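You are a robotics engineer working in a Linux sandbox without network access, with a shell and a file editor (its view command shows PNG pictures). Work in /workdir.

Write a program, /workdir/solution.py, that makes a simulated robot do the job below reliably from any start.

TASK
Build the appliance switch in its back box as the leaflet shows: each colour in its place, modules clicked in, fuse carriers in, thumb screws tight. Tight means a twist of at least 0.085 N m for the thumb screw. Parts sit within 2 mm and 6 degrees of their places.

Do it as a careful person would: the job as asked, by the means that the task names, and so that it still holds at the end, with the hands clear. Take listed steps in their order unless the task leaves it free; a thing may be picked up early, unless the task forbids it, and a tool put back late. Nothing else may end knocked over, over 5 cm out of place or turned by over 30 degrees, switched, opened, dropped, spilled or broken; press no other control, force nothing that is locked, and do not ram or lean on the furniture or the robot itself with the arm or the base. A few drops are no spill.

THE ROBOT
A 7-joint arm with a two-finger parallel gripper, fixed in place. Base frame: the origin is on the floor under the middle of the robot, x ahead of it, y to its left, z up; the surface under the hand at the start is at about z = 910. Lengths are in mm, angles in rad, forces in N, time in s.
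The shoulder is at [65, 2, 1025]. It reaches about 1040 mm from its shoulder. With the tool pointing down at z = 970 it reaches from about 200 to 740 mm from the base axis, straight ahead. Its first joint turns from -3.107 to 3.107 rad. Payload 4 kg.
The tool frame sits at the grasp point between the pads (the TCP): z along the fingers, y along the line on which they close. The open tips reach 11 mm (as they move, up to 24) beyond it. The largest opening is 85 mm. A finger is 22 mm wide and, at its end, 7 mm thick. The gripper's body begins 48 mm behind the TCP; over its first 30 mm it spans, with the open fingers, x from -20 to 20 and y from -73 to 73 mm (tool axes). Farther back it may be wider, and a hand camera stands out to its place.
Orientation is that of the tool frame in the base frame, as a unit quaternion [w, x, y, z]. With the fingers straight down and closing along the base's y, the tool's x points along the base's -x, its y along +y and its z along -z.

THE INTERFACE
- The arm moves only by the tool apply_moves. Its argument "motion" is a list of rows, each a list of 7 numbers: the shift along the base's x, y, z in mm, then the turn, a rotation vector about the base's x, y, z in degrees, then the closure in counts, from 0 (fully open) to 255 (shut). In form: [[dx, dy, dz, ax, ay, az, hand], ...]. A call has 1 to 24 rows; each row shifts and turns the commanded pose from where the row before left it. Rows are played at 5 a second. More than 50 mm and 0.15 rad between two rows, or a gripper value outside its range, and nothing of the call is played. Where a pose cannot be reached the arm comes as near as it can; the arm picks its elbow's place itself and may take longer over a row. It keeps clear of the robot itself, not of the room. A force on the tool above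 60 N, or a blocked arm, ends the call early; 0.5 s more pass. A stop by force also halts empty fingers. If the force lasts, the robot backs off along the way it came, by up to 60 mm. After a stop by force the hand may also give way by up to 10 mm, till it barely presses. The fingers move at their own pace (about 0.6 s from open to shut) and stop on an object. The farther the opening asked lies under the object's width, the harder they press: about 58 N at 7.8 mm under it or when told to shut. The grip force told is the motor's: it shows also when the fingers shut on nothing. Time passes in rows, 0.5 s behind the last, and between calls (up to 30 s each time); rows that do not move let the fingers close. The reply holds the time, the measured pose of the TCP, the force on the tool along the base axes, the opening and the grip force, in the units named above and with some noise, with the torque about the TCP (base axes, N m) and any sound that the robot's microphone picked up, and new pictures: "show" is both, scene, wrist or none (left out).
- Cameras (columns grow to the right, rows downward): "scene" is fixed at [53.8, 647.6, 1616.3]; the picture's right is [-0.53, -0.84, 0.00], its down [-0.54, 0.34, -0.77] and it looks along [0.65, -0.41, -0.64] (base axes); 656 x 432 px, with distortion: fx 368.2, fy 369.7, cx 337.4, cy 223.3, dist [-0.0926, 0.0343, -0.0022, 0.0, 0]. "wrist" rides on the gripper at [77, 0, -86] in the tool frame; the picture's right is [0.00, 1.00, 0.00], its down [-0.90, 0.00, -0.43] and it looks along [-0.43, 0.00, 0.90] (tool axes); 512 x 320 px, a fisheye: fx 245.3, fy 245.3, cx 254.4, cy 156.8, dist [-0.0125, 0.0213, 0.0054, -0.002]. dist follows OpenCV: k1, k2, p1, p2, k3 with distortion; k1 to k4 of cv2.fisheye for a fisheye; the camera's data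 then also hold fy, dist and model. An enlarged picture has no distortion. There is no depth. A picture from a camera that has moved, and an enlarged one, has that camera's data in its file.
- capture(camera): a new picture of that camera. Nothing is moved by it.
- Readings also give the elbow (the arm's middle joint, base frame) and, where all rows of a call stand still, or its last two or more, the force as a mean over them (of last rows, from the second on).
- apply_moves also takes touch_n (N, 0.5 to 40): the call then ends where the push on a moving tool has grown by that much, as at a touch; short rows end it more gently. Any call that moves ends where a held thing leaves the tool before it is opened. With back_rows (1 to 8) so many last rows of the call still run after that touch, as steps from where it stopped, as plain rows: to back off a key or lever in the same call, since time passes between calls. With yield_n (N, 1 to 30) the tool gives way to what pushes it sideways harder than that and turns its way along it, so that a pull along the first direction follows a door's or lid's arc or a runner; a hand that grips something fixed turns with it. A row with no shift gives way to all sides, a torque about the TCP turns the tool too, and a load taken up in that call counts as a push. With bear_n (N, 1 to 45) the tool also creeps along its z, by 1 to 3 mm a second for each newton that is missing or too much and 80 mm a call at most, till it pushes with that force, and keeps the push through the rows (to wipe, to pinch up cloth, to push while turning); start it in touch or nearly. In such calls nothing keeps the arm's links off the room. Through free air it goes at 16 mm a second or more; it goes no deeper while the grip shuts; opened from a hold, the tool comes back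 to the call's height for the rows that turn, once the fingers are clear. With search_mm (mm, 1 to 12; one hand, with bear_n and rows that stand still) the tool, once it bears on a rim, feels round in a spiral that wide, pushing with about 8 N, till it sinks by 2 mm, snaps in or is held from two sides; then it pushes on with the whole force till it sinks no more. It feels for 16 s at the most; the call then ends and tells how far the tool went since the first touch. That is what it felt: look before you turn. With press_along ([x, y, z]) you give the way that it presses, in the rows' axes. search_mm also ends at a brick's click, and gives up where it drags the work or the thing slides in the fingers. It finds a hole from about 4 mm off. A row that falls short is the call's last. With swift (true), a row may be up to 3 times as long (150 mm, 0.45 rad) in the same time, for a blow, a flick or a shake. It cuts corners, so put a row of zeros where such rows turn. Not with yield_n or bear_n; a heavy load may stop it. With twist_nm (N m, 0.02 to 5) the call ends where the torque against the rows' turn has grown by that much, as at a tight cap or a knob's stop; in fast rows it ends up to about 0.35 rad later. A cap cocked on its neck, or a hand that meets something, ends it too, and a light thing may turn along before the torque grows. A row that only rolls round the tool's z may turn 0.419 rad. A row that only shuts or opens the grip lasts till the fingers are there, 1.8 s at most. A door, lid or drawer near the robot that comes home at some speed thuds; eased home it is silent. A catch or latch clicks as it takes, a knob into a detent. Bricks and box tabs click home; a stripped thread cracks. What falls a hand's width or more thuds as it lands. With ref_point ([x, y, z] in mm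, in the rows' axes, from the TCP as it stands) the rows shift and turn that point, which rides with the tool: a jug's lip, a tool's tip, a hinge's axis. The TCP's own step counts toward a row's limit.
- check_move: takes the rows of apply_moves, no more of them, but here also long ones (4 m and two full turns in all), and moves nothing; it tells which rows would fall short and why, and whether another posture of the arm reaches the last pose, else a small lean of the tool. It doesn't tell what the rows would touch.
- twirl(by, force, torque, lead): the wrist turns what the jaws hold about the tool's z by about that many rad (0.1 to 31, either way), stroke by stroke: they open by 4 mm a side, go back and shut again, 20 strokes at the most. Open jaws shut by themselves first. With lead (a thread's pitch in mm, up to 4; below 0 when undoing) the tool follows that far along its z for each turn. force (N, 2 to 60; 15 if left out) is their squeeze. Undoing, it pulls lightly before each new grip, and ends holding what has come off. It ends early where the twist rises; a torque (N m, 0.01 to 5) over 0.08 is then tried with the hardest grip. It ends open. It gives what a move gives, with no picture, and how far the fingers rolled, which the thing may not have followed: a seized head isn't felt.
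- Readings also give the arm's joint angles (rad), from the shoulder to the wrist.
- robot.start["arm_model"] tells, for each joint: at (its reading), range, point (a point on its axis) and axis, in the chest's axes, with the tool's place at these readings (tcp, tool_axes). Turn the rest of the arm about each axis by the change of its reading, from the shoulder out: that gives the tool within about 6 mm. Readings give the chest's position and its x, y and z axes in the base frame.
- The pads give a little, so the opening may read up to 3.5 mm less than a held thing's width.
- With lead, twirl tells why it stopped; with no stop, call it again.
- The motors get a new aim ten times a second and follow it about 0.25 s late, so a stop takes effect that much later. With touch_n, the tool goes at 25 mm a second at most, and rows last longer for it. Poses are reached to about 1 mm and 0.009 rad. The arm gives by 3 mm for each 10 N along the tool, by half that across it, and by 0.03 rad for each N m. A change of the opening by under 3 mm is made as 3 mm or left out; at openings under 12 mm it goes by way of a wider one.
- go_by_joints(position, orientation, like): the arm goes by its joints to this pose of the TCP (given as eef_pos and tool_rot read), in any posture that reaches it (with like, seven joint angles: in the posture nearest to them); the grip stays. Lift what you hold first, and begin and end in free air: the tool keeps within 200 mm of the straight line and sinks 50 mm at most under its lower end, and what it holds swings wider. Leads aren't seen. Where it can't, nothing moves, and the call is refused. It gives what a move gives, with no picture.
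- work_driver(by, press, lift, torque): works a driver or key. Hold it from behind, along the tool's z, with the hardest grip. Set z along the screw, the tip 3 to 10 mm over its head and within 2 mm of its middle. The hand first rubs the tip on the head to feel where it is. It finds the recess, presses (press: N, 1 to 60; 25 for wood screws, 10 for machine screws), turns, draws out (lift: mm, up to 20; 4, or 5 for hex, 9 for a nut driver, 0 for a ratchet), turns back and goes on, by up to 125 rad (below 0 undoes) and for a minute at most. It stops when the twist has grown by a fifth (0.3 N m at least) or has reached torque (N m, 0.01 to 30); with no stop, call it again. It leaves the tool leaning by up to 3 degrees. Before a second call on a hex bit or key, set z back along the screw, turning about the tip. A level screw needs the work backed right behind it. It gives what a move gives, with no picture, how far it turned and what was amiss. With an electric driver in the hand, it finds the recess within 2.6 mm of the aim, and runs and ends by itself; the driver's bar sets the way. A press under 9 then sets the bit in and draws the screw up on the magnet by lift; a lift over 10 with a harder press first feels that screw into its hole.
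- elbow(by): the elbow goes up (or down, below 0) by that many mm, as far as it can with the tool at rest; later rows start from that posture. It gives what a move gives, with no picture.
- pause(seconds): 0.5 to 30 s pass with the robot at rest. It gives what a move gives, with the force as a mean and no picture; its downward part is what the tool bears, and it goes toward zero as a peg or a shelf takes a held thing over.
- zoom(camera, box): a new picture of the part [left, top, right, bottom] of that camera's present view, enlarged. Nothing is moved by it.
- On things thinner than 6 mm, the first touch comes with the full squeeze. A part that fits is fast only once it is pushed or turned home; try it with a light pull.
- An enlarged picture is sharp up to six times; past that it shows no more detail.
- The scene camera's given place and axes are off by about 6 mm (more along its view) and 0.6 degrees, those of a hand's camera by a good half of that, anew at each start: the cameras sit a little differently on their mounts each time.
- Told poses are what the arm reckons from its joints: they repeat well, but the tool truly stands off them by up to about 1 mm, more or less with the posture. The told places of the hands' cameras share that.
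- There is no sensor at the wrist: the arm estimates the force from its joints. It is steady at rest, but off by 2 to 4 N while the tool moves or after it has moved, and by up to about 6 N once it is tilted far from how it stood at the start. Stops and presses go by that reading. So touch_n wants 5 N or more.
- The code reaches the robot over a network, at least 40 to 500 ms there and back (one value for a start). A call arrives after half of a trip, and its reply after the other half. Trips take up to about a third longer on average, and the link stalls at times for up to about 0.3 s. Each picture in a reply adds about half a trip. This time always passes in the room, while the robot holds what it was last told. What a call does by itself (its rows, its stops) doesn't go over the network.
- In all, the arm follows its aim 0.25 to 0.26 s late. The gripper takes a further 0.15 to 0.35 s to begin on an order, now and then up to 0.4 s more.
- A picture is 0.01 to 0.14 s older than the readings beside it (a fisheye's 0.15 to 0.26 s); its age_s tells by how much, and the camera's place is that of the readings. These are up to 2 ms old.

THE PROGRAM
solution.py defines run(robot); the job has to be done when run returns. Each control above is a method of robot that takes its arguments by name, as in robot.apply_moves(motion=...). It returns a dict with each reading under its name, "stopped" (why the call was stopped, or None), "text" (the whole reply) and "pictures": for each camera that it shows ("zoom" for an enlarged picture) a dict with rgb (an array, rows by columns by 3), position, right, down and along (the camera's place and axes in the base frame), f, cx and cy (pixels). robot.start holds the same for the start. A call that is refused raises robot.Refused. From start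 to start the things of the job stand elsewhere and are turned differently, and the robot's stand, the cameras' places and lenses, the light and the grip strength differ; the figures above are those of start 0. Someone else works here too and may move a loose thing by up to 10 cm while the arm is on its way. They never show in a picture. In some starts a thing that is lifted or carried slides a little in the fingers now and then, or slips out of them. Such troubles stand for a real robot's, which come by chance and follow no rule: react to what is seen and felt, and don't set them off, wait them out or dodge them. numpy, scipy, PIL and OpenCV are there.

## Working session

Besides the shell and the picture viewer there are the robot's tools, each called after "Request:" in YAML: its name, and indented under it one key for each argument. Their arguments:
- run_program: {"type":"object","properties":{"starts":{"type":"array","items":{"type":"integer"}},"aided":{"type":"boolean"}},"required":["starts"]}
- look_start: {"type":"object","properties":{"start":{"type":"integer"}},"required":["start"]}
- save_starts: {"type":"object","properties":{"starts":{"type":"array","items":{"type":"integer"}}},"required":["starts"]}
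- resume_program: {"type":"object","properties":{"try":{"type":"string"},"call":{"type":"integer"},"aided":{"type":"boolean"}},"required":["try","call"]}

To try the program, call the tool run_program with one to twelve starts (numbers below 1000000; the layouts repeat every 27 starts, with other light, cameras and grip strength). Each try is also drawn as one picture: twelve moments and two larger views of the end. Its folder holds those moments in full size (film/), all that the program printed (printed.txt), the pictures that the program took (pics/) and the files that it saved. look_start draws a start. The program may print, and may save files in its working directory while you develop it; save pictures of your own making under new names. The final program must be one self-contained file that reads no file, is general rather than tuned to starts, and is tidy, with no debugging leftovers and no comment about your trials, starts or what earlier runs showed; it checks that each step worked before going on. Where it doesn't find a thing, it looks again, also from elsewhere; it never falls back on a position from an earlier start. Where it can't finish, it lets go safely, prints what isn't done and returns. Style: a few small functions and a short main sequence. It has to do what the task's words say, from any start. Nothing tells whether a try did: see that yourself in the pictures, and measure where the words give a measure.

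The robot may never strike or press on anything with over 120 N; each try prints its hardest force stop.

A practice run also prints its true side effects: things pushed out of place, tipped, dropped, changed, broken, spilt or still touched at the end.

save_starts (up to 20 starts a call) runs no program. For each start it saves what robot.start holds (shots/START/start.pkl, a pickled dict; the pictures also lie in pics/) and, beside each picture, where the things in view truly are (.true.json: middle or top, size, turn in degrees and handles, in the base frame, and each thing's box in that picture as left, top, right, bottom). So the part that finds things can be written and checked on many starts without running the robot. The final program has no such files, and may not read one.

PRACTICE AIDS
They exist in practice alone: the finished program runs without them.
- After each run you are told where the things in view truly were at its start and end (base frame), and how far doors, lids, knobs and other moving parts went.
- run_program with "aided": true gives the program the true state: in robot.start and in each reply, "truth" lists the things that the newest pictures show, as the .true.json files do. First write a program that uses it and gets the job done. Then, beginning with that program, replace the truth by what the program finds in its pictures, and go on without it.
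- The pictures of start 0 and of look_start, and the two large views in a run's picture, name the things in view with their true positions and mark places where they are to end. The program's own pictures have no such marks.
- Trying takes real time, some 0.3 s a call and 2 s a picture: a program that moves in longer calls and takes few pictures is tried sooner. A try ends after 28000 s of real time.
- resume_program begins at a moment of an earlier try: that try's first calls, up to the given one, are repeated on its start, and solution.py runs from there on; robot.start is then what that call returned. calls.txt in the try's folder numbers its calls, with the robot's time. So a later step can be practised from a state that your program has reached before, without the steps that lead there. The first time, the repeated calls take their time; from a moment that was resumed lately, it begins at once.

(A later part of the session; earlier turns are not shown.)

```bash
cd /workdir && cat src/d_arm.py src/e_kinds.py src/f_room.py
```

```text
# ---------------------------------------------------------------- the arm

SHOULDER, UPPER_ARM, FOREARM, HAND = np.array([60, 0, 1025.]), 420.7, 314.3, 309.5
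JOINT_LOW = np.array([-2.4, -0.65, -1, 0.3, -2.0, 0.35, -2.8])
JOINT_HIGH = np.array([2.4, 1.45, 1, 2.42, 2.0, 1.98, 2.8])


def joints_for(T):
    """Joint angles with the elbow upright, for one tool pose or a stack of them."""
    d = T[..., :3, 3] - HAND * T[..., :3, 2] - SHOULDER
    bend = np.arccos(np.clip(((d * d).sum(-1) - UPPER_ARM ** 2 - FOREARM ** 2) / (2 * UPPER_ARM * FOREARM), -1, 1))
    pan = np.arctan2(d[..., 1], d[..., 0])
    lean = np.arctan2(np.hypot(d[..., 0], d[..., 1]), d[..., 2]) - np.arctan2(
        FOREARM * np.sin(bend), UPPER_ARM + FOREARM * np.cos(bend))
    forearm = Rotation.from_euler("ZY", np.c_[pan.ravel(), np.ravel(lean + bend)]).inv().as_matrix()
    M = forearm.reshape(*pan.shape, 3, 3) @ (T[..., :3, :3] * [-1, -1, 1])
    return np.stack([pan, lean, 0 * pan, bend, -np.arctan2(M[..., 1, 2], M[..., 0, 2]),
                     np.arccos(np.clip(M[..., 2, 2], -1, 1)), -np.arctan2(M[..., 2, 1], -M[..., 2, 0])], -1)


def elbow_for(q):
    return shift(SHOULDER) @ turn(Z, np.degrees(q[0])) @ turn(Y, np.degrees(q[1])) @ shift(UPPER_ARM * Z) @ turn(
        Y, np.degrees(q[3]))


def pose_for(q):
    roll, bend, spin = np.degrees(q[4:])
    return elbow_for(q) @ shift(FOREARM * Z) @ turn(Z, -roll) @ turn(Y, bend) @ turn(Z, 180 - spin) @ shift(HAND * Z)


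def home(point):
    """The pose drawn in toward the robot from a point, with the camera on the far side."""
    return pose_for([np.radians(heading(point - SHOULDER)), -0.25, 0, 1.9, 0, 0.9, 0])


def leeway(T):
    """How far (rad) the arm stays inside its working range at these tool poses."""
    q = joints_for(T)
    return np.minimum(q - JOINT_LOW, JOINT_HIGH - q).min(-1)


def tip_reach(opening):
    """How far the finger tips stand beyond the TCP."""
    return min(24.0, np.sqrt(57.15 ** 2 - (opening / 2 - 4.9) ** 2) - 32.2)


@lru_cache(None)
def fingers(shut, wide):
    """The cuboids that the fingers sweep between two openings."""
    tip = tip_reach(shut)
    return np.array([cuboid((-x, x), (side * shut / 2, side * (wide / 2 + y)), (tip - 60, tip - back))
                     for side in (-1, 1) for x, y, back in ((11, 7, 0), (11, 10, 8), (20, 14, 34), (13, 33, 41))])


PALM = np.array([cuboid((-20, 20), (-73, 73), (-112, -48)), cuboid((-42, 42), (-42, 42), (-150, -70)),
                 cuboid((-50, 50), (-50, 50), (-360, -135)), cuboid((30, 85), (-48, 48), (-187, -133)),
                 cuboid((20, 97), (-22, 22), (-135, -68))])


def body(T, load):
    """The cuboids of the forearm, the palm and the load (given in the tool frame) at a tool pose."""
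    forearm = elbow_for(joints_for(T)) @ cuboid((-48, 48), (-58, 58), (-50, FOREARM + 15))
    return np.vstack([forearm[None], T @ PALM, T @ load])


def glide(start, goal):
    """Rows along a straight line, over which the wrist's joints turn evenly."""
    a, b = joints_for(start), joints_for(goal)
    distance, angle = apart(start, goal)
    n = int(max(distance / 47, angle / 8.2)) + 1
    while True:
        rows = [pose(pose_for(a + (b - a) * t)[:3, :3], start[:3, 3] + (goal - start)[:3, 3] * t)
                for t in np.linspace(0, 1, n + 1)]
        if max(apart(*pair)[1] for pair in zip(rows, rows[1:])) < 8.3:
            return rows[1:]
        n += 1 + n // 10


class Arm:
    """The robot's controls in terms of poses. T is the measured pose of the tool, aim the commanded one."""

    def __init__(self, robot):
        self.robot = robot
        self.read(robot.start)
        self.asked, self.lens = min(self.opening, 85), robot.start["pictures"]["wrist"]
        self.camera, wood = inv(self.T) @ camera_pose(self.lens), wood_colour(np.float32(self.lens["rgb"] / 255))
        self.gains = WOOD * wood[1] / wood

    def read(self, reply):
        self.reply, self.opening = reply, reply["opening"]
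        self.T = self.aim = pose(Rotation.from_quat(np.roll(reply["tool_rot"], -1)).as_matrix(), reply["eef_pos"])
        note(self)  # dev
        return reply["stopped"]

    def play(self, poses, **options):
        """Goes through the poses, one a row. Tells why it stopped early, if it did."""
        rows = [[*(T - last)[:3, 3], *untwist(T @ inv(last))[3:], round(255 - 3 * self.asked)]
                for last, T in zip([self.aim] + poses, poses)]
        for i in range(0, len(rows), 24):
            if self.read(self.robot.apply_moves(motion=np.array(rows[i:i + 24]).tolist(), **options)):
                return self.reply["stopped"]
        if "bear_n" not in options and max(apart(self.T, poses[-1])) < 2.5:
            self.aim = between(poses[-1], self.T, 0.35)

    def move(self, poses):
        if self.play(poses):
            raise Trouble(f"the move was stopped: {self.reply['stopped']}")

    def slide(self, goal, step=20):
        self.move(line(self.aim, goal, step))

    def feel(self, goal, force=6):
        """Goes straight toward the goal until it touches something. Gives the way that is left."""
        self.play(line(self.aim, goal, 20), touch_n=force)
        return apart(self.T, goal)[0]

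    def bear(self, force, rows, **options):
        """Pushes straight down. Tells whether something was heard to snap in."""
        self.play([self.aim] * rows, bear_n=force, press_along=[0, 0, -1], **options)
        return "snap" in self.reply["text"]

    def wiggle(self, force, radius):
        """Pushes down while the tool goes round its place in a widening circle."""
        rows = [shift(radius * min(1, k / 8) * turn(Z, 45 * k)[:3, 0]) @ self.aim for k in range(1, 17)]
        self.play(rows + [self.aim] * 2, bear_n=force, press_along=[0, 0, -1])

    def grip(self, opening):
        self.asked = min(max(opening, 0), 85)
        self.play([self.aim])

    def unwind(self):
        """Spins the hand to the middle of its range."""
        for _ in range(2):
            self.slide(self.aim @ turn(Z, np.degrees(self.reply["joint angles"][6]) * 0.9))

    def straighten(self):
        """Brings the elbow upright again where it has drifted aside. To be done in free air."""
        upright = joints_for(self.T)
        if abs(self.reply["joint angles"] - upright).max() > 0.6:
            with suppress(self.robot.Refused):
                self.read(self.robot.go_by_joints(
                    position=self.reply["eef_pos"], orientation=self.reply["tool_rot"], like=upright.tolist()))

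    def view(self, point, radius):
        """An enlarged wrist picture that shows a ball around the point."""
        v, size = carry(inv(self.T @ self.camera), point), np.array(self.lens["rgb"].shape[1::-1])
        middle = [self.lens["cx"], self.lens["cy"]] + self.lens["f"] * np.arctan2(norm(v[:2]), v[2]) * unit(v[:2])
        half = int(np.clip(self.lens["f"] * np.arctan2(radius, norm(v)), 44, size.min() / 2))
        middle = np.clip(middle, half, size - half).astype(int)
        picture = self.robot.zoom(camera="wrist", box=np.r_[middle - half, middle + half].tolist())["pictures"]["zoom"]
        hand = np.vstack([fingers(round(self.opening) - 1, round(self.opening) + 2), PALM[:2]])
        return View(picture, self.T @ self.camera, self.T @ hand, self.gains)


# ---------------------------------------------------------------- the parts

@dataclass(frozen=True, eq=False)
class Grasp:
    T: np.ndarray  # the tool's pose in the part's frame
    width: float
    cost: float


@dataclass(frozen=True, eq=False)
class Kind:
    name: str
    shape: Shape
    rests: tuple  # the ways in which it can lie, each with the period of its turn about the vertical
    steady: int  # how many of those it may be put down in
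    grasps: list  # to move it about
    finals: list  # to put it into its seat
    host: Shape  # what it goes into
    entry: float  # how far above its seat it meets the host
    push: float = 0
    proud: float = 0  # how far above its seat it is let go
    period: int = 360  # the turn that leaves it the same in its seat


@dataclass(eq=False)
class Part:
    kind: Kind
    T: np.ndarray
    seated: bool = False
    sure: bool = False  # whether it has been seen from close by

    @property
    def middle(self):
        return carry(self.T, self.kind.shape.middle)

    @property
    def cuboids(self):
        return self.T @ self.kind.shape.cuboids


SLANTS = (-60, -45, -32, -18, 0, 18, 32, 45, 60)


def grasps(point, across, width, way=-Z, tilts=(0,), cost=0):
    """Grasps that close along across, and come in along way with the fingers' leading corners to the point."""
    found = []
    for tilt, y in product(tilts, (across, -across)):
        z = carry(turn(across, tilt), way)
        side = z - (z @ way) * way
        found.append(Grasp(aimed(point + 11 * (side - norm(side) * way) - tip_reach(width) * z, z, y), width, cost))
    return found


def all_round(centre, across, width, reach, cost=0):
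    return [grasp for way in (X, Y, Z, -X, -Y, -Z) if not way @ across
            for grasp in grasps(centre + reach * way, across, width, way, SLANTS, cost)]


def edgeways(centre, across, width, reach):
    """Grasps that come in over the edges of a part, by which it can be rolled onto its next side."""
    ways = [carry(turn(across, angle), np.roll(across, 1)) for angle in range(45, 360, 90)]
    return [grasp for way in ways for grasp in grasps(centre + reach * way, across, width, way, (-13, 0, 13), 1)]


def module(name, shape):
    top = shape.corners[:, 2].max()
    return Kind(name, shape, ((turn(Y, -84.3), 360), (SAME, 180), (turn(X, 81.5), 360), (turn(Y, 180), 180)), 2,
                all_round(Z, Y, 42, 8) + all_round(Z, X, 26, 8, 0.3) + all_round((top - 22) / 2 * Z, Z, top + 22, 7, 1.5)
                + grasps(Z + 7 * X, Y, 42, -X, SLANTS[3:6], 1.5) + edgeways(Z, Y, 42, 4),
                grasps(3 * Z, Y, 32), FRAME, entry=22, push=40)


MODULES, FUSES = module("module", FUSE), module("fuse module", FUSE)
LABELS = {RED: "OVEN", BLUE: "FRIDGE", GREEN: "WASHER", YELLOW: "HOOD"}
SWITCHES = {paint: module(f"{name} switch", SWITCH)
            for paint, name in ((RED, "red"), (BLUE, "blue"), (GREEN, "green"), (YELLOW, "yellow"))}
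FRAMES = Kind("grid frame", FRAME, ((SAME, 180),), 1,
              [g for x, width in ((-14, 33), (0, 61), (14, 33)) for g in grasps(x * X + 1.5 * Z, X, width, -Z, SLANTS)]
              + [g for x in (-50, -25, 0, 25, 50) for g in grasps(x * X + 1.5 * Z, Y, 52.6, -Z, SLANTS, abs(x) / 50)],
              grasps(1.5 * Z, X, 61, -Z, SLANTS[3:6]), BOX, entry=7.6, push=10, period=180)
PLATE_GRASPS = [g for y in (-ROW_Y, ROW_Y) for g in grasps(np.array([14, y, 2.5]), X, 33.4)]
PLATES = Kind("face plate", PLATE, ((SAME, 180),), 1,
              [g for y in (-ROW_Y, ROW_Y) for g in grasps(np.array([14, y, 1.5]), X, 33.4, -Z, (-18, 18), 1)],
              PLATE_GRASPS, BOX, entry=17.5, proud=11.5)
SCREWS = Kind("thumb screw", SCREW, ((turn(X, 90), 360), (turn(X, 180), 1)), 1,
              [g for z, across, width, tilts, cost in ((29.5, X, 14, (-45, -22, 0, 22), 0), (21, X, 14, (0,), 1),
                                                       (38, X, 14, (0,), 1), (17.5, Z, 35, SLANTS, 1.5),
                                                       (0, X, 3.5, (0,), 2), (4.5, X, 3.5, (-45, 45), 2))
               for g in grasps(z * Z - 5.4 * Y, across, width, -Y, tilts, cost)],
              grasps(29.5 * Z - 5.4 * Y, X, 14, -Y, (45, 60)), PLATE, entry=15.4, proud=4.4, period=20)
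ON_RAIL = turn(X, 105), 360  # the rest of a screw whose shank lies on a grid frame
CARRIERS = Kind("fuse carrier", CARRIER, ((SAME, 180), (turn(Y, 90), 90), (turn(Y, -90), 0)), 3,
                all_round(12 * Z, Y, 24, 4) + all_round(12 * Z, X, 12, 4)
                + edgeways(12 * Z, Y, 24, -3.5) + edgeways(12 * Z, X, 12, -3.5)
                + grasps(19.5 * Z, Y, 24, -Z, SLANTS[3:6], 1.5) + grasps(19.5 * Z, X, 12, -Z, SLANTS[3:6], 1.5),
                grasps(15 * Z, Y, 24) + grasps(15 * Z, X, 12), FUSE, entry=12, push=25, period=180)
BOXES = Kind("back box", BOX, (), 0, [], [], None, 0)

LEVEL = 49.5  # of the grid frames' top
STEPS = ([(FRAMES, shift(0, y, LEVEL - 8)) for y in (ROW_Y, -ROW_Y)]
         + [(SWITCHES[paint], shift(x, y, LEVEL))
            for paint, x, y in ((RED, -42, ROW_Y), (BLUE, 14, ROW_Y), (GREEN, -42, -ROW_Y), (YELLOW, 14, -ROW_Y))]
         + [(FUSES, shift(x, y, LEVEL)) for y in (ROW_Y, -ROW_Y) for x in (-14, 42)]
         + [(PLATES, shift(0, 0, LEVEL))]
         + [(SCREWS, shift(x, 0, LEVEL - 7.4)) for x in (-SCREW_X, SCREW_X)]
         + [(CARRIERS, shift(x, y, LEVEL + 2)) for y in (ROW_Y, -ROW_Y) for x in (-14, 42)])


def laid(shape, R, point):
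    """The shape turned by R, with its middle over the point and its underside level with it."""
    T = R @ shift(-shape.middle)
    return shift(point - carry(T, shape.corners)[:, 2].min() * Z) @ T
# ---------------------------------------------------------------- the room

TOP_HEIGHT = 910
TOP = cuboid((-2000, 2000), (-2000, 2000), (-200, -2))
ROOM = np.array([cuboid((-2000, 2000), (445, 900), (0, 900)), cuboid((-2000, 310), (128, 900), (498, 900)),
                 cuboid((-2000, 310), (95, 900), (525, 900))])
FIXTURES = np.array([cuboid((-96, 96), (-90, 90), (0, 18)), cuboid((232, 339), (-102, 31), (0, 22)),
                     cuboid((233, 317), (75, 106), (0, 22)), cuboid((-700, -428), (-3, 246), (0, 84)),
                     cuboid((-472, -438), (-112, -78), (0, 15)), cuboid((-700, -490), (-118, -65), (0, 100))])
LEAFLET_LEAN = turn(X, -29.5)
HOVER = 60  # how far back from a grasp the hand looks at it


def ways(start, goal, bench):
    """Ways between two tool poses, as rows: straight, over the things, along the front, and roundabout."""
    def over(T, height, forward=0):
        return shift(max(0, bench[2, 3] + height - T[2, 3]) * Z - forward * bench[:3, 1]) @ T

    ends, random = (start, goal), np.random.default_rng(0)
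    detours = [(height, []) for height in (0, 100, 125, 80, 140, 160)]
    detours += [(low, [over(T, high, max(0, (inv(bench) @ T)[1, 3] - 20)) for T in ends])
                for high, low in product((110, 140, 180), (110, 70, 0))]
    detours += [(random.uniform(60, 130), [shift(bench[:3, 0] * random.uniform(-80, 80)) @ over(
        T, random.uniform(100, 200), random.uniform(0, 150)) for T in ends]) for _ in range(25)]
    detours += [(height, [home(T[:3, 3]) for T in ends]) for height in (0, 110)]
    for height, vias in detours:
        corners = [start, over(start, height), *vias, over(goal, height), goal]
        legs = [glide(a, b) for a, b in zip(corners, corners[1:]) if max(apart(a, b)) > 0.01] or [[goal]]
        yield [T for leg in legs for T in leg + leg[-1:]]


class Cell:
    """The arm and what is known of the things around it. A held part's pose is kept in the tool frame."""

    def __init__(self, robot):
        self.arm, self.parts, self.held, self.grasp, self.bench = Arm(robot), [], None, None, SAME
        self.before = None  # the overview after the last step that was done
        self.leaflet = shift(0, 205, 0) @ LEAFLET_LEAN @ cuboid((-400, 400), (0, 60), (0, 320))
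        globals()['CELL'] = self  # dev

    @property
    def loose(self):
        return [part for part in self.parts if not part.seated]

    def things(self, *without):
        """The cuboids of all that stands on the work top."""
        return np.vstack([[self.bench @ self.leaflet], self.bench @ FIXTURES,
                          *(part.cuboids for part in self.parts if part not in without)])

    def obstacles(self, *without):
        return np.vstack([[self.bench @ TOP], self.bench @ ROOM, self.things(*without)])

    def load(self):
        """The cuboids of the fingers and of what they hold, in the tool frame."""
        openings = sorted((round(self.arm.opening), round(self.arm.asked)))
        return np.vstack([fingers(*openings), self.held.cuboids if self.held else NOTHING])

    def route(self, goal):
        """Rows from the tool to the goal: the simplest way with ample room, else the roomiest; or None."""
        start, load, obstacles = self.arm.aim, self.load(), self.obstacles()
        ends, best = [(T, gap(body(T, load), obstacles)) for T in (start, goal)], (0.7, None)
        slack = min(0, *leeway(np.array([start, goal]))) - 0.04
        for rows in ways(start, goal, self.bench):
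            if leeway(np.array(rows)).min() < slack:
                continue
            lack = 0
            for T in rows + [between(a, b, 0.5) for a, b in zip([start] + rows, rows)]:
                need = min(25, *(room + 0.2 * norm((T - end)[:3, 3]) for end, room in ends))
                lack = max(lack, (need - 1 - gap(body(T, load), obstacles)) / max(need, 2))
                if lack >= best[0]:
                    break
            else:
                best = lack, rows + [goal]
                if lack < 0.3:
                    break
        return best[1]

    def travel(self, goal):
        rows = self.route(goal)
        if not rows:
            raise Trouble("there is no free way")
        self.arm.move(rows)

    def rise(self):
        """Lifts the tool clear of the things on the work top, as far as the cabinet above allows."""
        rows = line(self.arm.aim, raised(self.arm.aim, max(0, self.bench[2, 3] + 140 - self.arm.aim[2, 3])), 15)
        self.arm.play([T for T in rows if gap(body(T, NOTHING), self.bench @ ROOM) > 8] or [self.arm.aim])

    def look(self, point, distance, radius, lean=(30, 0, 0)):
        """A view of the point. The tool leans outward, leans sideways and is spun about as given."""
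        load, obstacles, options = self.load(), self.obstacles(), []
        radial = turn(Z, heading(point - SHOULDER))
        for *angles, share in product(range(0, 61, 15), range(-30, 31, 15), range(-120, 121, 30), (1, 0.8)):
            R = radial @ turn(Y, -angles[0]) @ turn(X, 180 + angles[1]) @ turn(Z, angles[2]) @ self.arm.camera
            T = pose(R[:3, :3], point - distance * share * R[:3, 2]) @ inv(self.arm.camera)
            options.append((norm(np.subtract(angles, lean) / (15, 15, 30)) + 8 * (1 - share), T))
        for _, T in sorted(options, key=lambda option: option[0]):
            if leeway(T) > 0.1 and gap(body(T, load), obstacles) > 20 and self.route(T):
                self.travel(T)
                return self.arm.view(point, radius)
        raise Trouble("there is no place to look from")
```

```bash
cd /workdir && cat src/g_sight.py
```

```text
# ---------------------------------------------------------------- finding things

def label_match(view, T, word):
    """How well a rocker at this pose shows the word, read along its y."""
    face = view.sample(view.rgb, carry(T, np.mgrid[-5:5:40j, -11:11:88j, 17.5:18].T[0].swapaxes(0, 1)))
    ink = norm(face - np.median(face, (0, 1)), axis=2)
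    text = cv2.putText(np.zeros((60, 260), np.float32), word, (5, 45), cv2.FONT_HERSHEY_SIMPLEX, 1.5, 1, 6)
    crops = []
    for image in (ink, text):
        x, y, width, height = cv2.boundingRect(np.uint8(image >= image.max() / 2))
        crops.append(cv2.resize(image[y:y + height, x:x + width], (48, 10), interpolation=cv2.INTER_AREA).ravel())
    return np.corrcoef(crops)[0, 1]


def identify_module(view, part, covers):
    """Sets a module's kind by the colour of its rocker, and turns its pose so that the label reads right."""
    eye = carry(inv(part.T), view.eye)
    points = np.stack(np.meshgrid(np.linspace(-7, 7, 8), np.linspace(-11, 11, 8), (15, 16, 17)), -1).reshape(1, -1, 3)
    seen = (SWITCH.cast(eye, points[0] - eye)[0] == ANY) & view.sees(carry(part.T, points[0]), covers)
    if seen.sum() > 10:
        shares = view.sample(view.paints, carry(part.T, points))[0, seen].mean(0)
        paint = max(SWITCHES, key=lambda paint: shares[paint])
        part.kind = SWITCHES[paint] if shares[paint] > 0.12 else FUSES
        part.share = round(float(shares[paint]), 2), int(seen.sum())  # dev
        if part.kind is not FUSES and seen.all() and unit(eye)[2] > 0.7 and norm(eye) < 240:
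            matches = [label_match(view, part.T @ turn(Z, angle), LABELS[paint]) for angle in (0, 180)]
            part.share += tuple(np.round(matches, 2).tolist())  # dev
            if matches[1] > max(matches[0] + 0.15, 0.4):
                part.T = part.T @ turn(Z, 180)


def identify_carrier(view, part, covers):
    """Turns a fuse carrier's pose so that its brass contacts are where they show. Tells whether they do."""
    side = np.sign(carry(inv(part.T), view.eye)[0])
    spots = np.array([[(6 * side, y, z) for y in (-9, -8, -7, 7, 8, 9) for z in (1.5, 2.5, 3.5)]])
    poses = [part.T @ shift(12 * Z) @ turn(X, angle) @ shift(-12 * Z) for angle in range(0, 360, 90)]
    points = np.vstack([carry(T, spots) for T in poses])
    red, green, blue = cv2.split(view.sample(view.rgb, points))
    brass = ((green - blue) / (red - blue + 0.01)).mean(1)
    brass = brass - np.roll(brass, 2)
    part.share = [round(float(b), 2) for b in brass[:2]], round(float(abs(unit(view.eye - part.middle) @ part.T[:3, 0])), 2)  # dev
    facing = abs(unit(view.eye - part.middle) @ part.T[:3, 0]) > 0.35 and view.sees(points, covers).all()
    clear = facing and np.diff(np.sort(brass))[-1] > 0.07
    if clear:
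        part.T = poses[brass.argmax()]
    return clear


def identify(view, part, covers):
    if part.kind.host is FRAME:
        identify_module(view, part, covers)
    if part.kind is CARRIERS:
        part.sure = part.sure or identify_carrier(view, part, covers)
    else:
        part.sure = part.sure or part.kind is not MODULES and (part.kind.host is FRAME or norm(view.eye - part.middle) < 240)


def rests_at(cell, kind, point):
    """The poses in which a part may lie on the work top under a point."""
    point, step = point * (1, 1, 0) + cell.bench[2, 3] * Z, 6 if kind.shape.radius > 50 else 15
    framed = kind is SCREWS and any(p.kind is FRAMES and gap(p.cuboids, shift(point)[None]) < 12 for p in cell.loose)
    return [laid(kind.shape, pose(cell.bench[:3, :3]) @ turn(Z, angle - 90) @ rest, point)
            for rest, period in kind.rests + (ON_RAIL,) * framed for angle in range(0, period, step)]


def locate(cell, view, part, covers, known=True):
    """Moves a part to where the picture shows it, trying all its rests if need be. Tells whether it is there."""
    shape, T, support, match = part.kind.shape, part.T, 0, 0
    sigma = 1.5, 1.5, 0.3, 0.5, 0.5, 2 if shape.radius > 50 else 5
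    if known:
        T, match = search(view, shape, [T], 6, covers)[0]
        T, support = likeliest(refine([view], shape, start, sigma, covers) for start in (part.T, T))
    if support < 0.7:
        other, other_match = search(view, shape, rests_at(cell, part.kind, part.middle), 0.8 * shape.radius, covers)[0]
        if other_match > max(match, 0.25):
            other, other_support = refine([view], shape, other, sigma, covers)
            if other_support > support + 0.05:
                T, support, match, part.sure = other, other_support, other_match, False
    part.match, part.support = match, support  # dev
    if support < (0.55 if match < 0.25 else 0.35):
        return False
    part.T = T
    identify(view, part, covers)
    return True


SIGNS = ((PLATES, (LIGHT,), 60, 0.6), (CARRIERS, (ORANGE,), 5, 0.45), (MODULES, (DARK, LIGHT), 12, 0.8),
         (FRAMES, (DARK,), 18, 0.3), (SCREWS, (METAL,), 5, 0.45))


def on_top(cell, points):
    """Which points are over the part of the work top where things may lie."""
    return (abs(carry(inv(cell.bench), points)[..., :2] - (-25, 110)) < (415, 245)).all(-1)


def discover(cell, view, kind, paints, size, least):
    """Adds the parts of a kind that show in the picture, where its paints are not those of a known thing."""
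    shape, level = kind.shape, cell.bench[2, 3]
    grid = view.ground(view.onto(view.eye + view.T[:3, 2], level), 130, 2)[0]
    free = view.sees(grid) & on_top(cell, grid)
    frames = [part for part in cell.loose if kind is SCREWS and part.kind is FRAMES]
    for frame in frames:
        view.fade(frame.cuboids)
    signs, untried = view.paints[..., paints].max(2), np.ones(free.shape)
    for _ in range(12):
        covers = cell.things(*frames)
        heat = view.sample(signs * (1 - view.mask(grown(covers, 3))), grid)[..., 0] * free
        heat = (blur(heat, size / 3) - (kind is SCREWS) * blur(view.sample(signs, grid)[..., 0], 8) / 2) * untried
        if heat.max() < least:
            break
        seed = grid[np.unravel_index(heat.argmax(), heat.shape)]
        untried *= norm(grid - seed, axis=2) > shape.radius
        part = Part(kind, shift(view.onto(seed, level + 8) - shape.middle))
        with suppress(Trouble):
            if locate(cell, view, part, covers, False) and in_sight(view, part, NOTHING):
                cell.parts.append(part)
                log('  new', show(cell, part))  # dev


def in_sight(view, part, covers):
    return view.sees(carry(part.T, part.kind.shape.corners), covers).mean() > 0.8


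def covers_for(cell, part):
    """What may hide a part. A screw shows on a grid frame and through its windows."""
    return grown(cell.things(part, *(p for p in cell.loose if part.kind is SCREWS and p.kind is FRAMES)), -0.3)


def observe(cell, view, target=None):
    """Brings what is known of the loose parts up to date with the picture."""
    for part in cell.loose:
        if part is target or in_sight(view, part, covers_for(cell, part)):
            with suppress(Trouble):
                if not locate(cell, view, part, covers_for(cell, part)):
                    cell.parts.remove(part)
                log('  seen' if part in cell.parts else '  gone', show(cell, part))  # dev
    for sign in SIGNS:
        if sum(p.kind is sign[0] and p.seated for p in cell.parts) < max(1, sum(kind is sign[0] for kind, _ in STEPS)):
            discover(cell, view, *sign)
    for part in sorted(cell.loose, key=lambda part: part.kind.shape.radius):
        if gap(part.cuboids, covers_for(cell, part)[1:]) < -5:  # it can't be inside another thing
            cell.parts.remove(part)
            log('  inside', show(cell, part))  # dev


def missing(cell):
    """The signs of the shapes of which fewer parts are known than the job needs."""
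    def count(kinds, like):
        return sum(kind is like or kind.host is like.host is FRAME for kind in kinds)

    return [sign for sign in SIGNS if count((p.kind for p in cell.parts), sign[0]) < count((k for k, _ in STEPS), sign[0])]


def check_doubts(cell):
    """Looks closely, from several sides, at the parts that are not yet sure."""
    for lean in ((30, 0, 0), (15, 30, 0), (15, -30, 0), (60, 0, 0)):
        for part in cell.loose:
            if part in cell.parts and not part.sure:
                with suppress(Trouble):
                    observe(cell, cell.look(part.middle, 190, part.kind.shape.radius + 40, lean), part)


def survey(cell, lean=(45, 0, 0), thorough=False):
    """Looks over the work top, nearest places first, until no part is missing. Gives the views."""
    points = [(x, y, 10) for x in (-350, -185, -20, 145, 310) for y in (-30, 175)] + [(270, 290, 10)]
    points, point, views = list(carry(cell.bench, points)), cell.arm.T[:3, 3], []
    while points and (thorough or missing(cell)):
        point = points.pop(norm(np.array(points) - point, axis=1).argmin())
        with suppress(Trouble):
            views.append(cell.look(point, 330, 190, lean))
            observe(cell, views[-1])
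        if not thorough and not missing(cell):
            check_doubts(cell)
    check_doubts(cell)
    return views


def overview(cell):
    """The view of the whole box, always from the same place."""
    cell.arm.asked = 85
    return cell.look(carry(cell.bench, 50 * Z), 270, 140, (0, 0, 0))


# ---------------------------------------------------------------- finding what has fallen onto other things

def strongest(cell, view, sign, news):
    """How strongly the paints of a kind show in the new pixels of a picture, and the point where they do."""
    heat = blur(news * view.paints[..., sign[1]].max(2), min(sign[2], 12) / 1.5 * view.f / 300)
    pixel = np.unravel_index(heat.argmax(), heat.shape)[::-1]
    points = view.eye + np.arange(100, 700)[:, None] * unit(view.T[:3, :3] @ np.r_[pixel - view.centre, view.f])
    return heat.max(), points[hidden(cell.obstacles(), view.eye, points).argmax() - 10]


def lying_poses(cell, view, kind, seed):
    """Poses at any tilt that the picture suggests near the seed, each at the depths where it touches something."""
    shape, random, obstacles = kind.shape, np.random.default_rng(0), cell.obstacles()
    poses = [shift(seed) @ turn(random.normal(size=3), random.uniform(0, 900 / shape.radius)) @ turn(
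        Z, random.uniform(0, 360)) @ rest @ shift(-shape.middle) for rest, _ in kind.rests * (1200 // len(kind.rests))]
    for T, _ in search(view, shape, poses, 0.7 * shape.radius, NOTHING)[:12]:
        ray = unit(carry(T, shape.middle) - view.eye)
        for depth in range(-32, 41, 4):
            if -3.5 < gap(shift(depth * ray) @ T @ shape.cuboids, obstacles, 3) < 1.5:
                yield shift(depth * ray) @ T


def rummage(cell, view, sign, news):
    """Looks for a part that lies anyhow, on or against other things, where a picture shows something new."""
    kind, (heat, seed) = sign[0], strongest(cell, view, sign, news)
    log('rummage', kind.name, heat, carry(inv(cell.bench), seed))  # dev
    if heat < 0.25:
        return
    views = [view] + [cell.look(seed, 200, kind.shape.radius + 35, (15, side, 0)) for side in (30, -30)]
    view.paints *= 0.4 + 0.6 * news[..., None]
    covers, fits, tilt = grown(cell.things(), -1), [], 150 / kind.shape.radius
    for T in lying_poses(cell, view, kind, seed):
        with suppress(Trouble):
            fits.append(refine(views, kind.shape, T, (2, 2, 2, tilt, tilt, tilt), covers))
    fits = [refine(views, kind.shape, T, (1, 1, 1, tilt, tilt, tilt), covers) for T, _ in sorted(fits, key=lambda fit: -fit[1])[:4]]
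    T, support = best(fits)
    log('rummaged', [round(float(fit[1]), 2) for fit in fits])  # dev
    if support > 0.45:
        cell.parts.append(Part(kind, T))
        for side_view in views[1:]:
            identify(side_view, cell.parts[-1], covers)
        log('  fallen', show(cell, cell.parts[-1]))  # dev


def search_box(cell):
    """Looks for missing parts where the box and its board look different than after the last step."""
    board = cell.bench @ FIXTURES[:1] @ shift(Z) @ np.diag([1.05, 1.05, 2, 1])
    for sign in missing(cell):
        view = overview(cell)
        changes = view.changes(cell.before, carry(cell.bench, [(x, y, 55) for x in (-90, 90) for y in (-90, 90)]))
        known = view.mask(grown(np.vstack([NOTHING, *(part.cuboids for part in cell.loose)]), 3))
        rummage(cell, view, sign, changes * view.mask(board) * (1 - known))


def search_clutter(cell, views):
    """Looks for missing parts where the pictures show paints that the known things there do not have."""
    for sign in missing(cell):
        alike = [p.cuboids for p in cell.parts if sign[0] is SCREWS or sign[1][0] in p.kind.shape.paints or p.kind is BOXES]
        known = grown(np.vstack([cell.bench @ FIXTURES[3:], [cell.bench @ cell.leaflet], *alike]), 3)
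        top = cell.bench[None] @ cuboid((-430, 385), (-130, 350), (0, 1))
        options = [(view, view.mask(top) * (1 - view.mask(known))) for view in views]
        view, news = max(options, key=lambda option: strongest(cell, option[0], sign, option[1])[0])
        rummage(cell, view, sign, news)


# ---------------------------------------------------------------- finding the bench

def calibrate(cell):
    """Finds how the camera sits on the hand and where the box stands, from views all round it."""
    views, fits, corners = [], [], np.array([[x, y, 45] for x in (-65, 65) for y in (-65, 65)])
    for lean in ((30, 0, 0), (0, 0, 120), (0, 0, 0), (0, 0, -120), (45, 0, -60)):
        views.append(cell.look(carry(cell.bench, 45 * Z), 210, 110, lean))
        starts = [(fits[0][0] if fits else cell.bench) @ shift(x, y, 0) for x, y in product((-9, 0, 9), repeat=2)]
        fits.append(best(refine(views[-1:], BOX, T, (4, 4, 4, 0.3, 0.3, 1.2)) for T in starts))
    sigma = np.array([3, 3, 6, 0.4, 0.4, 0.4, 20, 20, 1, 0.01, 0.01, 5])

    def apparent(view, x):
        return view.T @ inv(twist(x[:6])) @ inv(view.T) @ cell.bench @ twist(x[6:])

    def misses(x):
        pixels = [view.project(carry(apparent(view, x), corners)) - view.project(carry(T, corners))
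                  for view, (T, _) in zip(views, fits)]
        return np.r_[x / sigma, 2 * np.ravel(pixels)]

    for _ in range(2):
        x = least_squares(misses, 0 * sigma, loss="soft_l1").x
        log('mount', x, abs(misses(x)[12:]).reshape(len(views), -1).max(1) / 2, np.array([f[1] for f in fits]))  # dev
        fits = [refine([view], BOX, apparent(view, x), (1, 1, 1, 0.2, 0.2, 0.3)) for view in views]
    if np.median([support for _, support in fits]) < 0.5:
        raise Trouble("that is not the back box")
    cell.arm.camera, cell.bench = cell.arm.camera @ twist(x[:6]), cell.bench @ twist(x[6:])


def place_leaflet(cell):
    """Narrows the room that is kept free for the leaflet to where it stands."""
    poses = [cell.bench @ shift(x, 238, 0) @ turn(Z, angle) @ LEAFLET_LEAN for x in range(-260, 141, 50) for angle in range(-9, 10, 3)]
    for x in (0, -120, 100):
        with suppress(Trouble):
            view = cell.look(carry(cell.bench, (x, 230, 20)), 420, 1000, (45, 0, 0))
            T, support = refine([view], LEAFLET, search(view, LEAFLET_FOOT, poses, 30, NOTHING, 4)[0][0], (4, 4, 0.2, 0.5, 0.5, 1.5))
            log('leaflet', untwist(inv(cell.bench) @ T @ inv(LEAFLET_LEAN)), support)  # dev
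            if support > 0.6:
                cell.leaflet = inv(cell.bench) @ T @ cuboid((-222, 222), (-6, 40), (0, 312))
                return


def find_bench(cell):
    """Looks ahead and to the sides until it finds the box and the face plate on its stand."""
    arm = cell.arm
    arm.unwind()
    for pan in (0, -40, 40, -20, 20, -65, 65):
        with suppress(Trouble):
            ahead = SHOULDER * (1, 1, 0) + carry(turn(Z, pan), 430 * X) + TOP_HEIGHT * Z
            arm.move(glide(arm.aim, home(ahead)) + [home(ahead)] * 2)
            arm.straighten()
            view = arm.view(carry(arm.T @ arm.camera, 400 * Z), 1000)
            cell.bench = search(view, BENCH, [laid(BENCH, turn(Z, pan + angle), ahead) for angle in range(-135, -44, 3)], 330, NOTHING, 3)[0][0]
            support = refine([view], BOX, cell.bench, (6, 6, 3, 0.3, 0.3, 1.5))[1]
            log('lookout', pan, untwist(cell.bench), support)  # dev
            if support > 0.4:
                cell.parts = [Part(BOXES, cell.bench, True)]
                calibrate(cell)
                cell.parts = [Part(BOXES, cell.bench, True), Part(PLATES, cell.bench @ PLATE_STAND, sure=True)]
                return
    raise Trouble("the back box was not found")
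```

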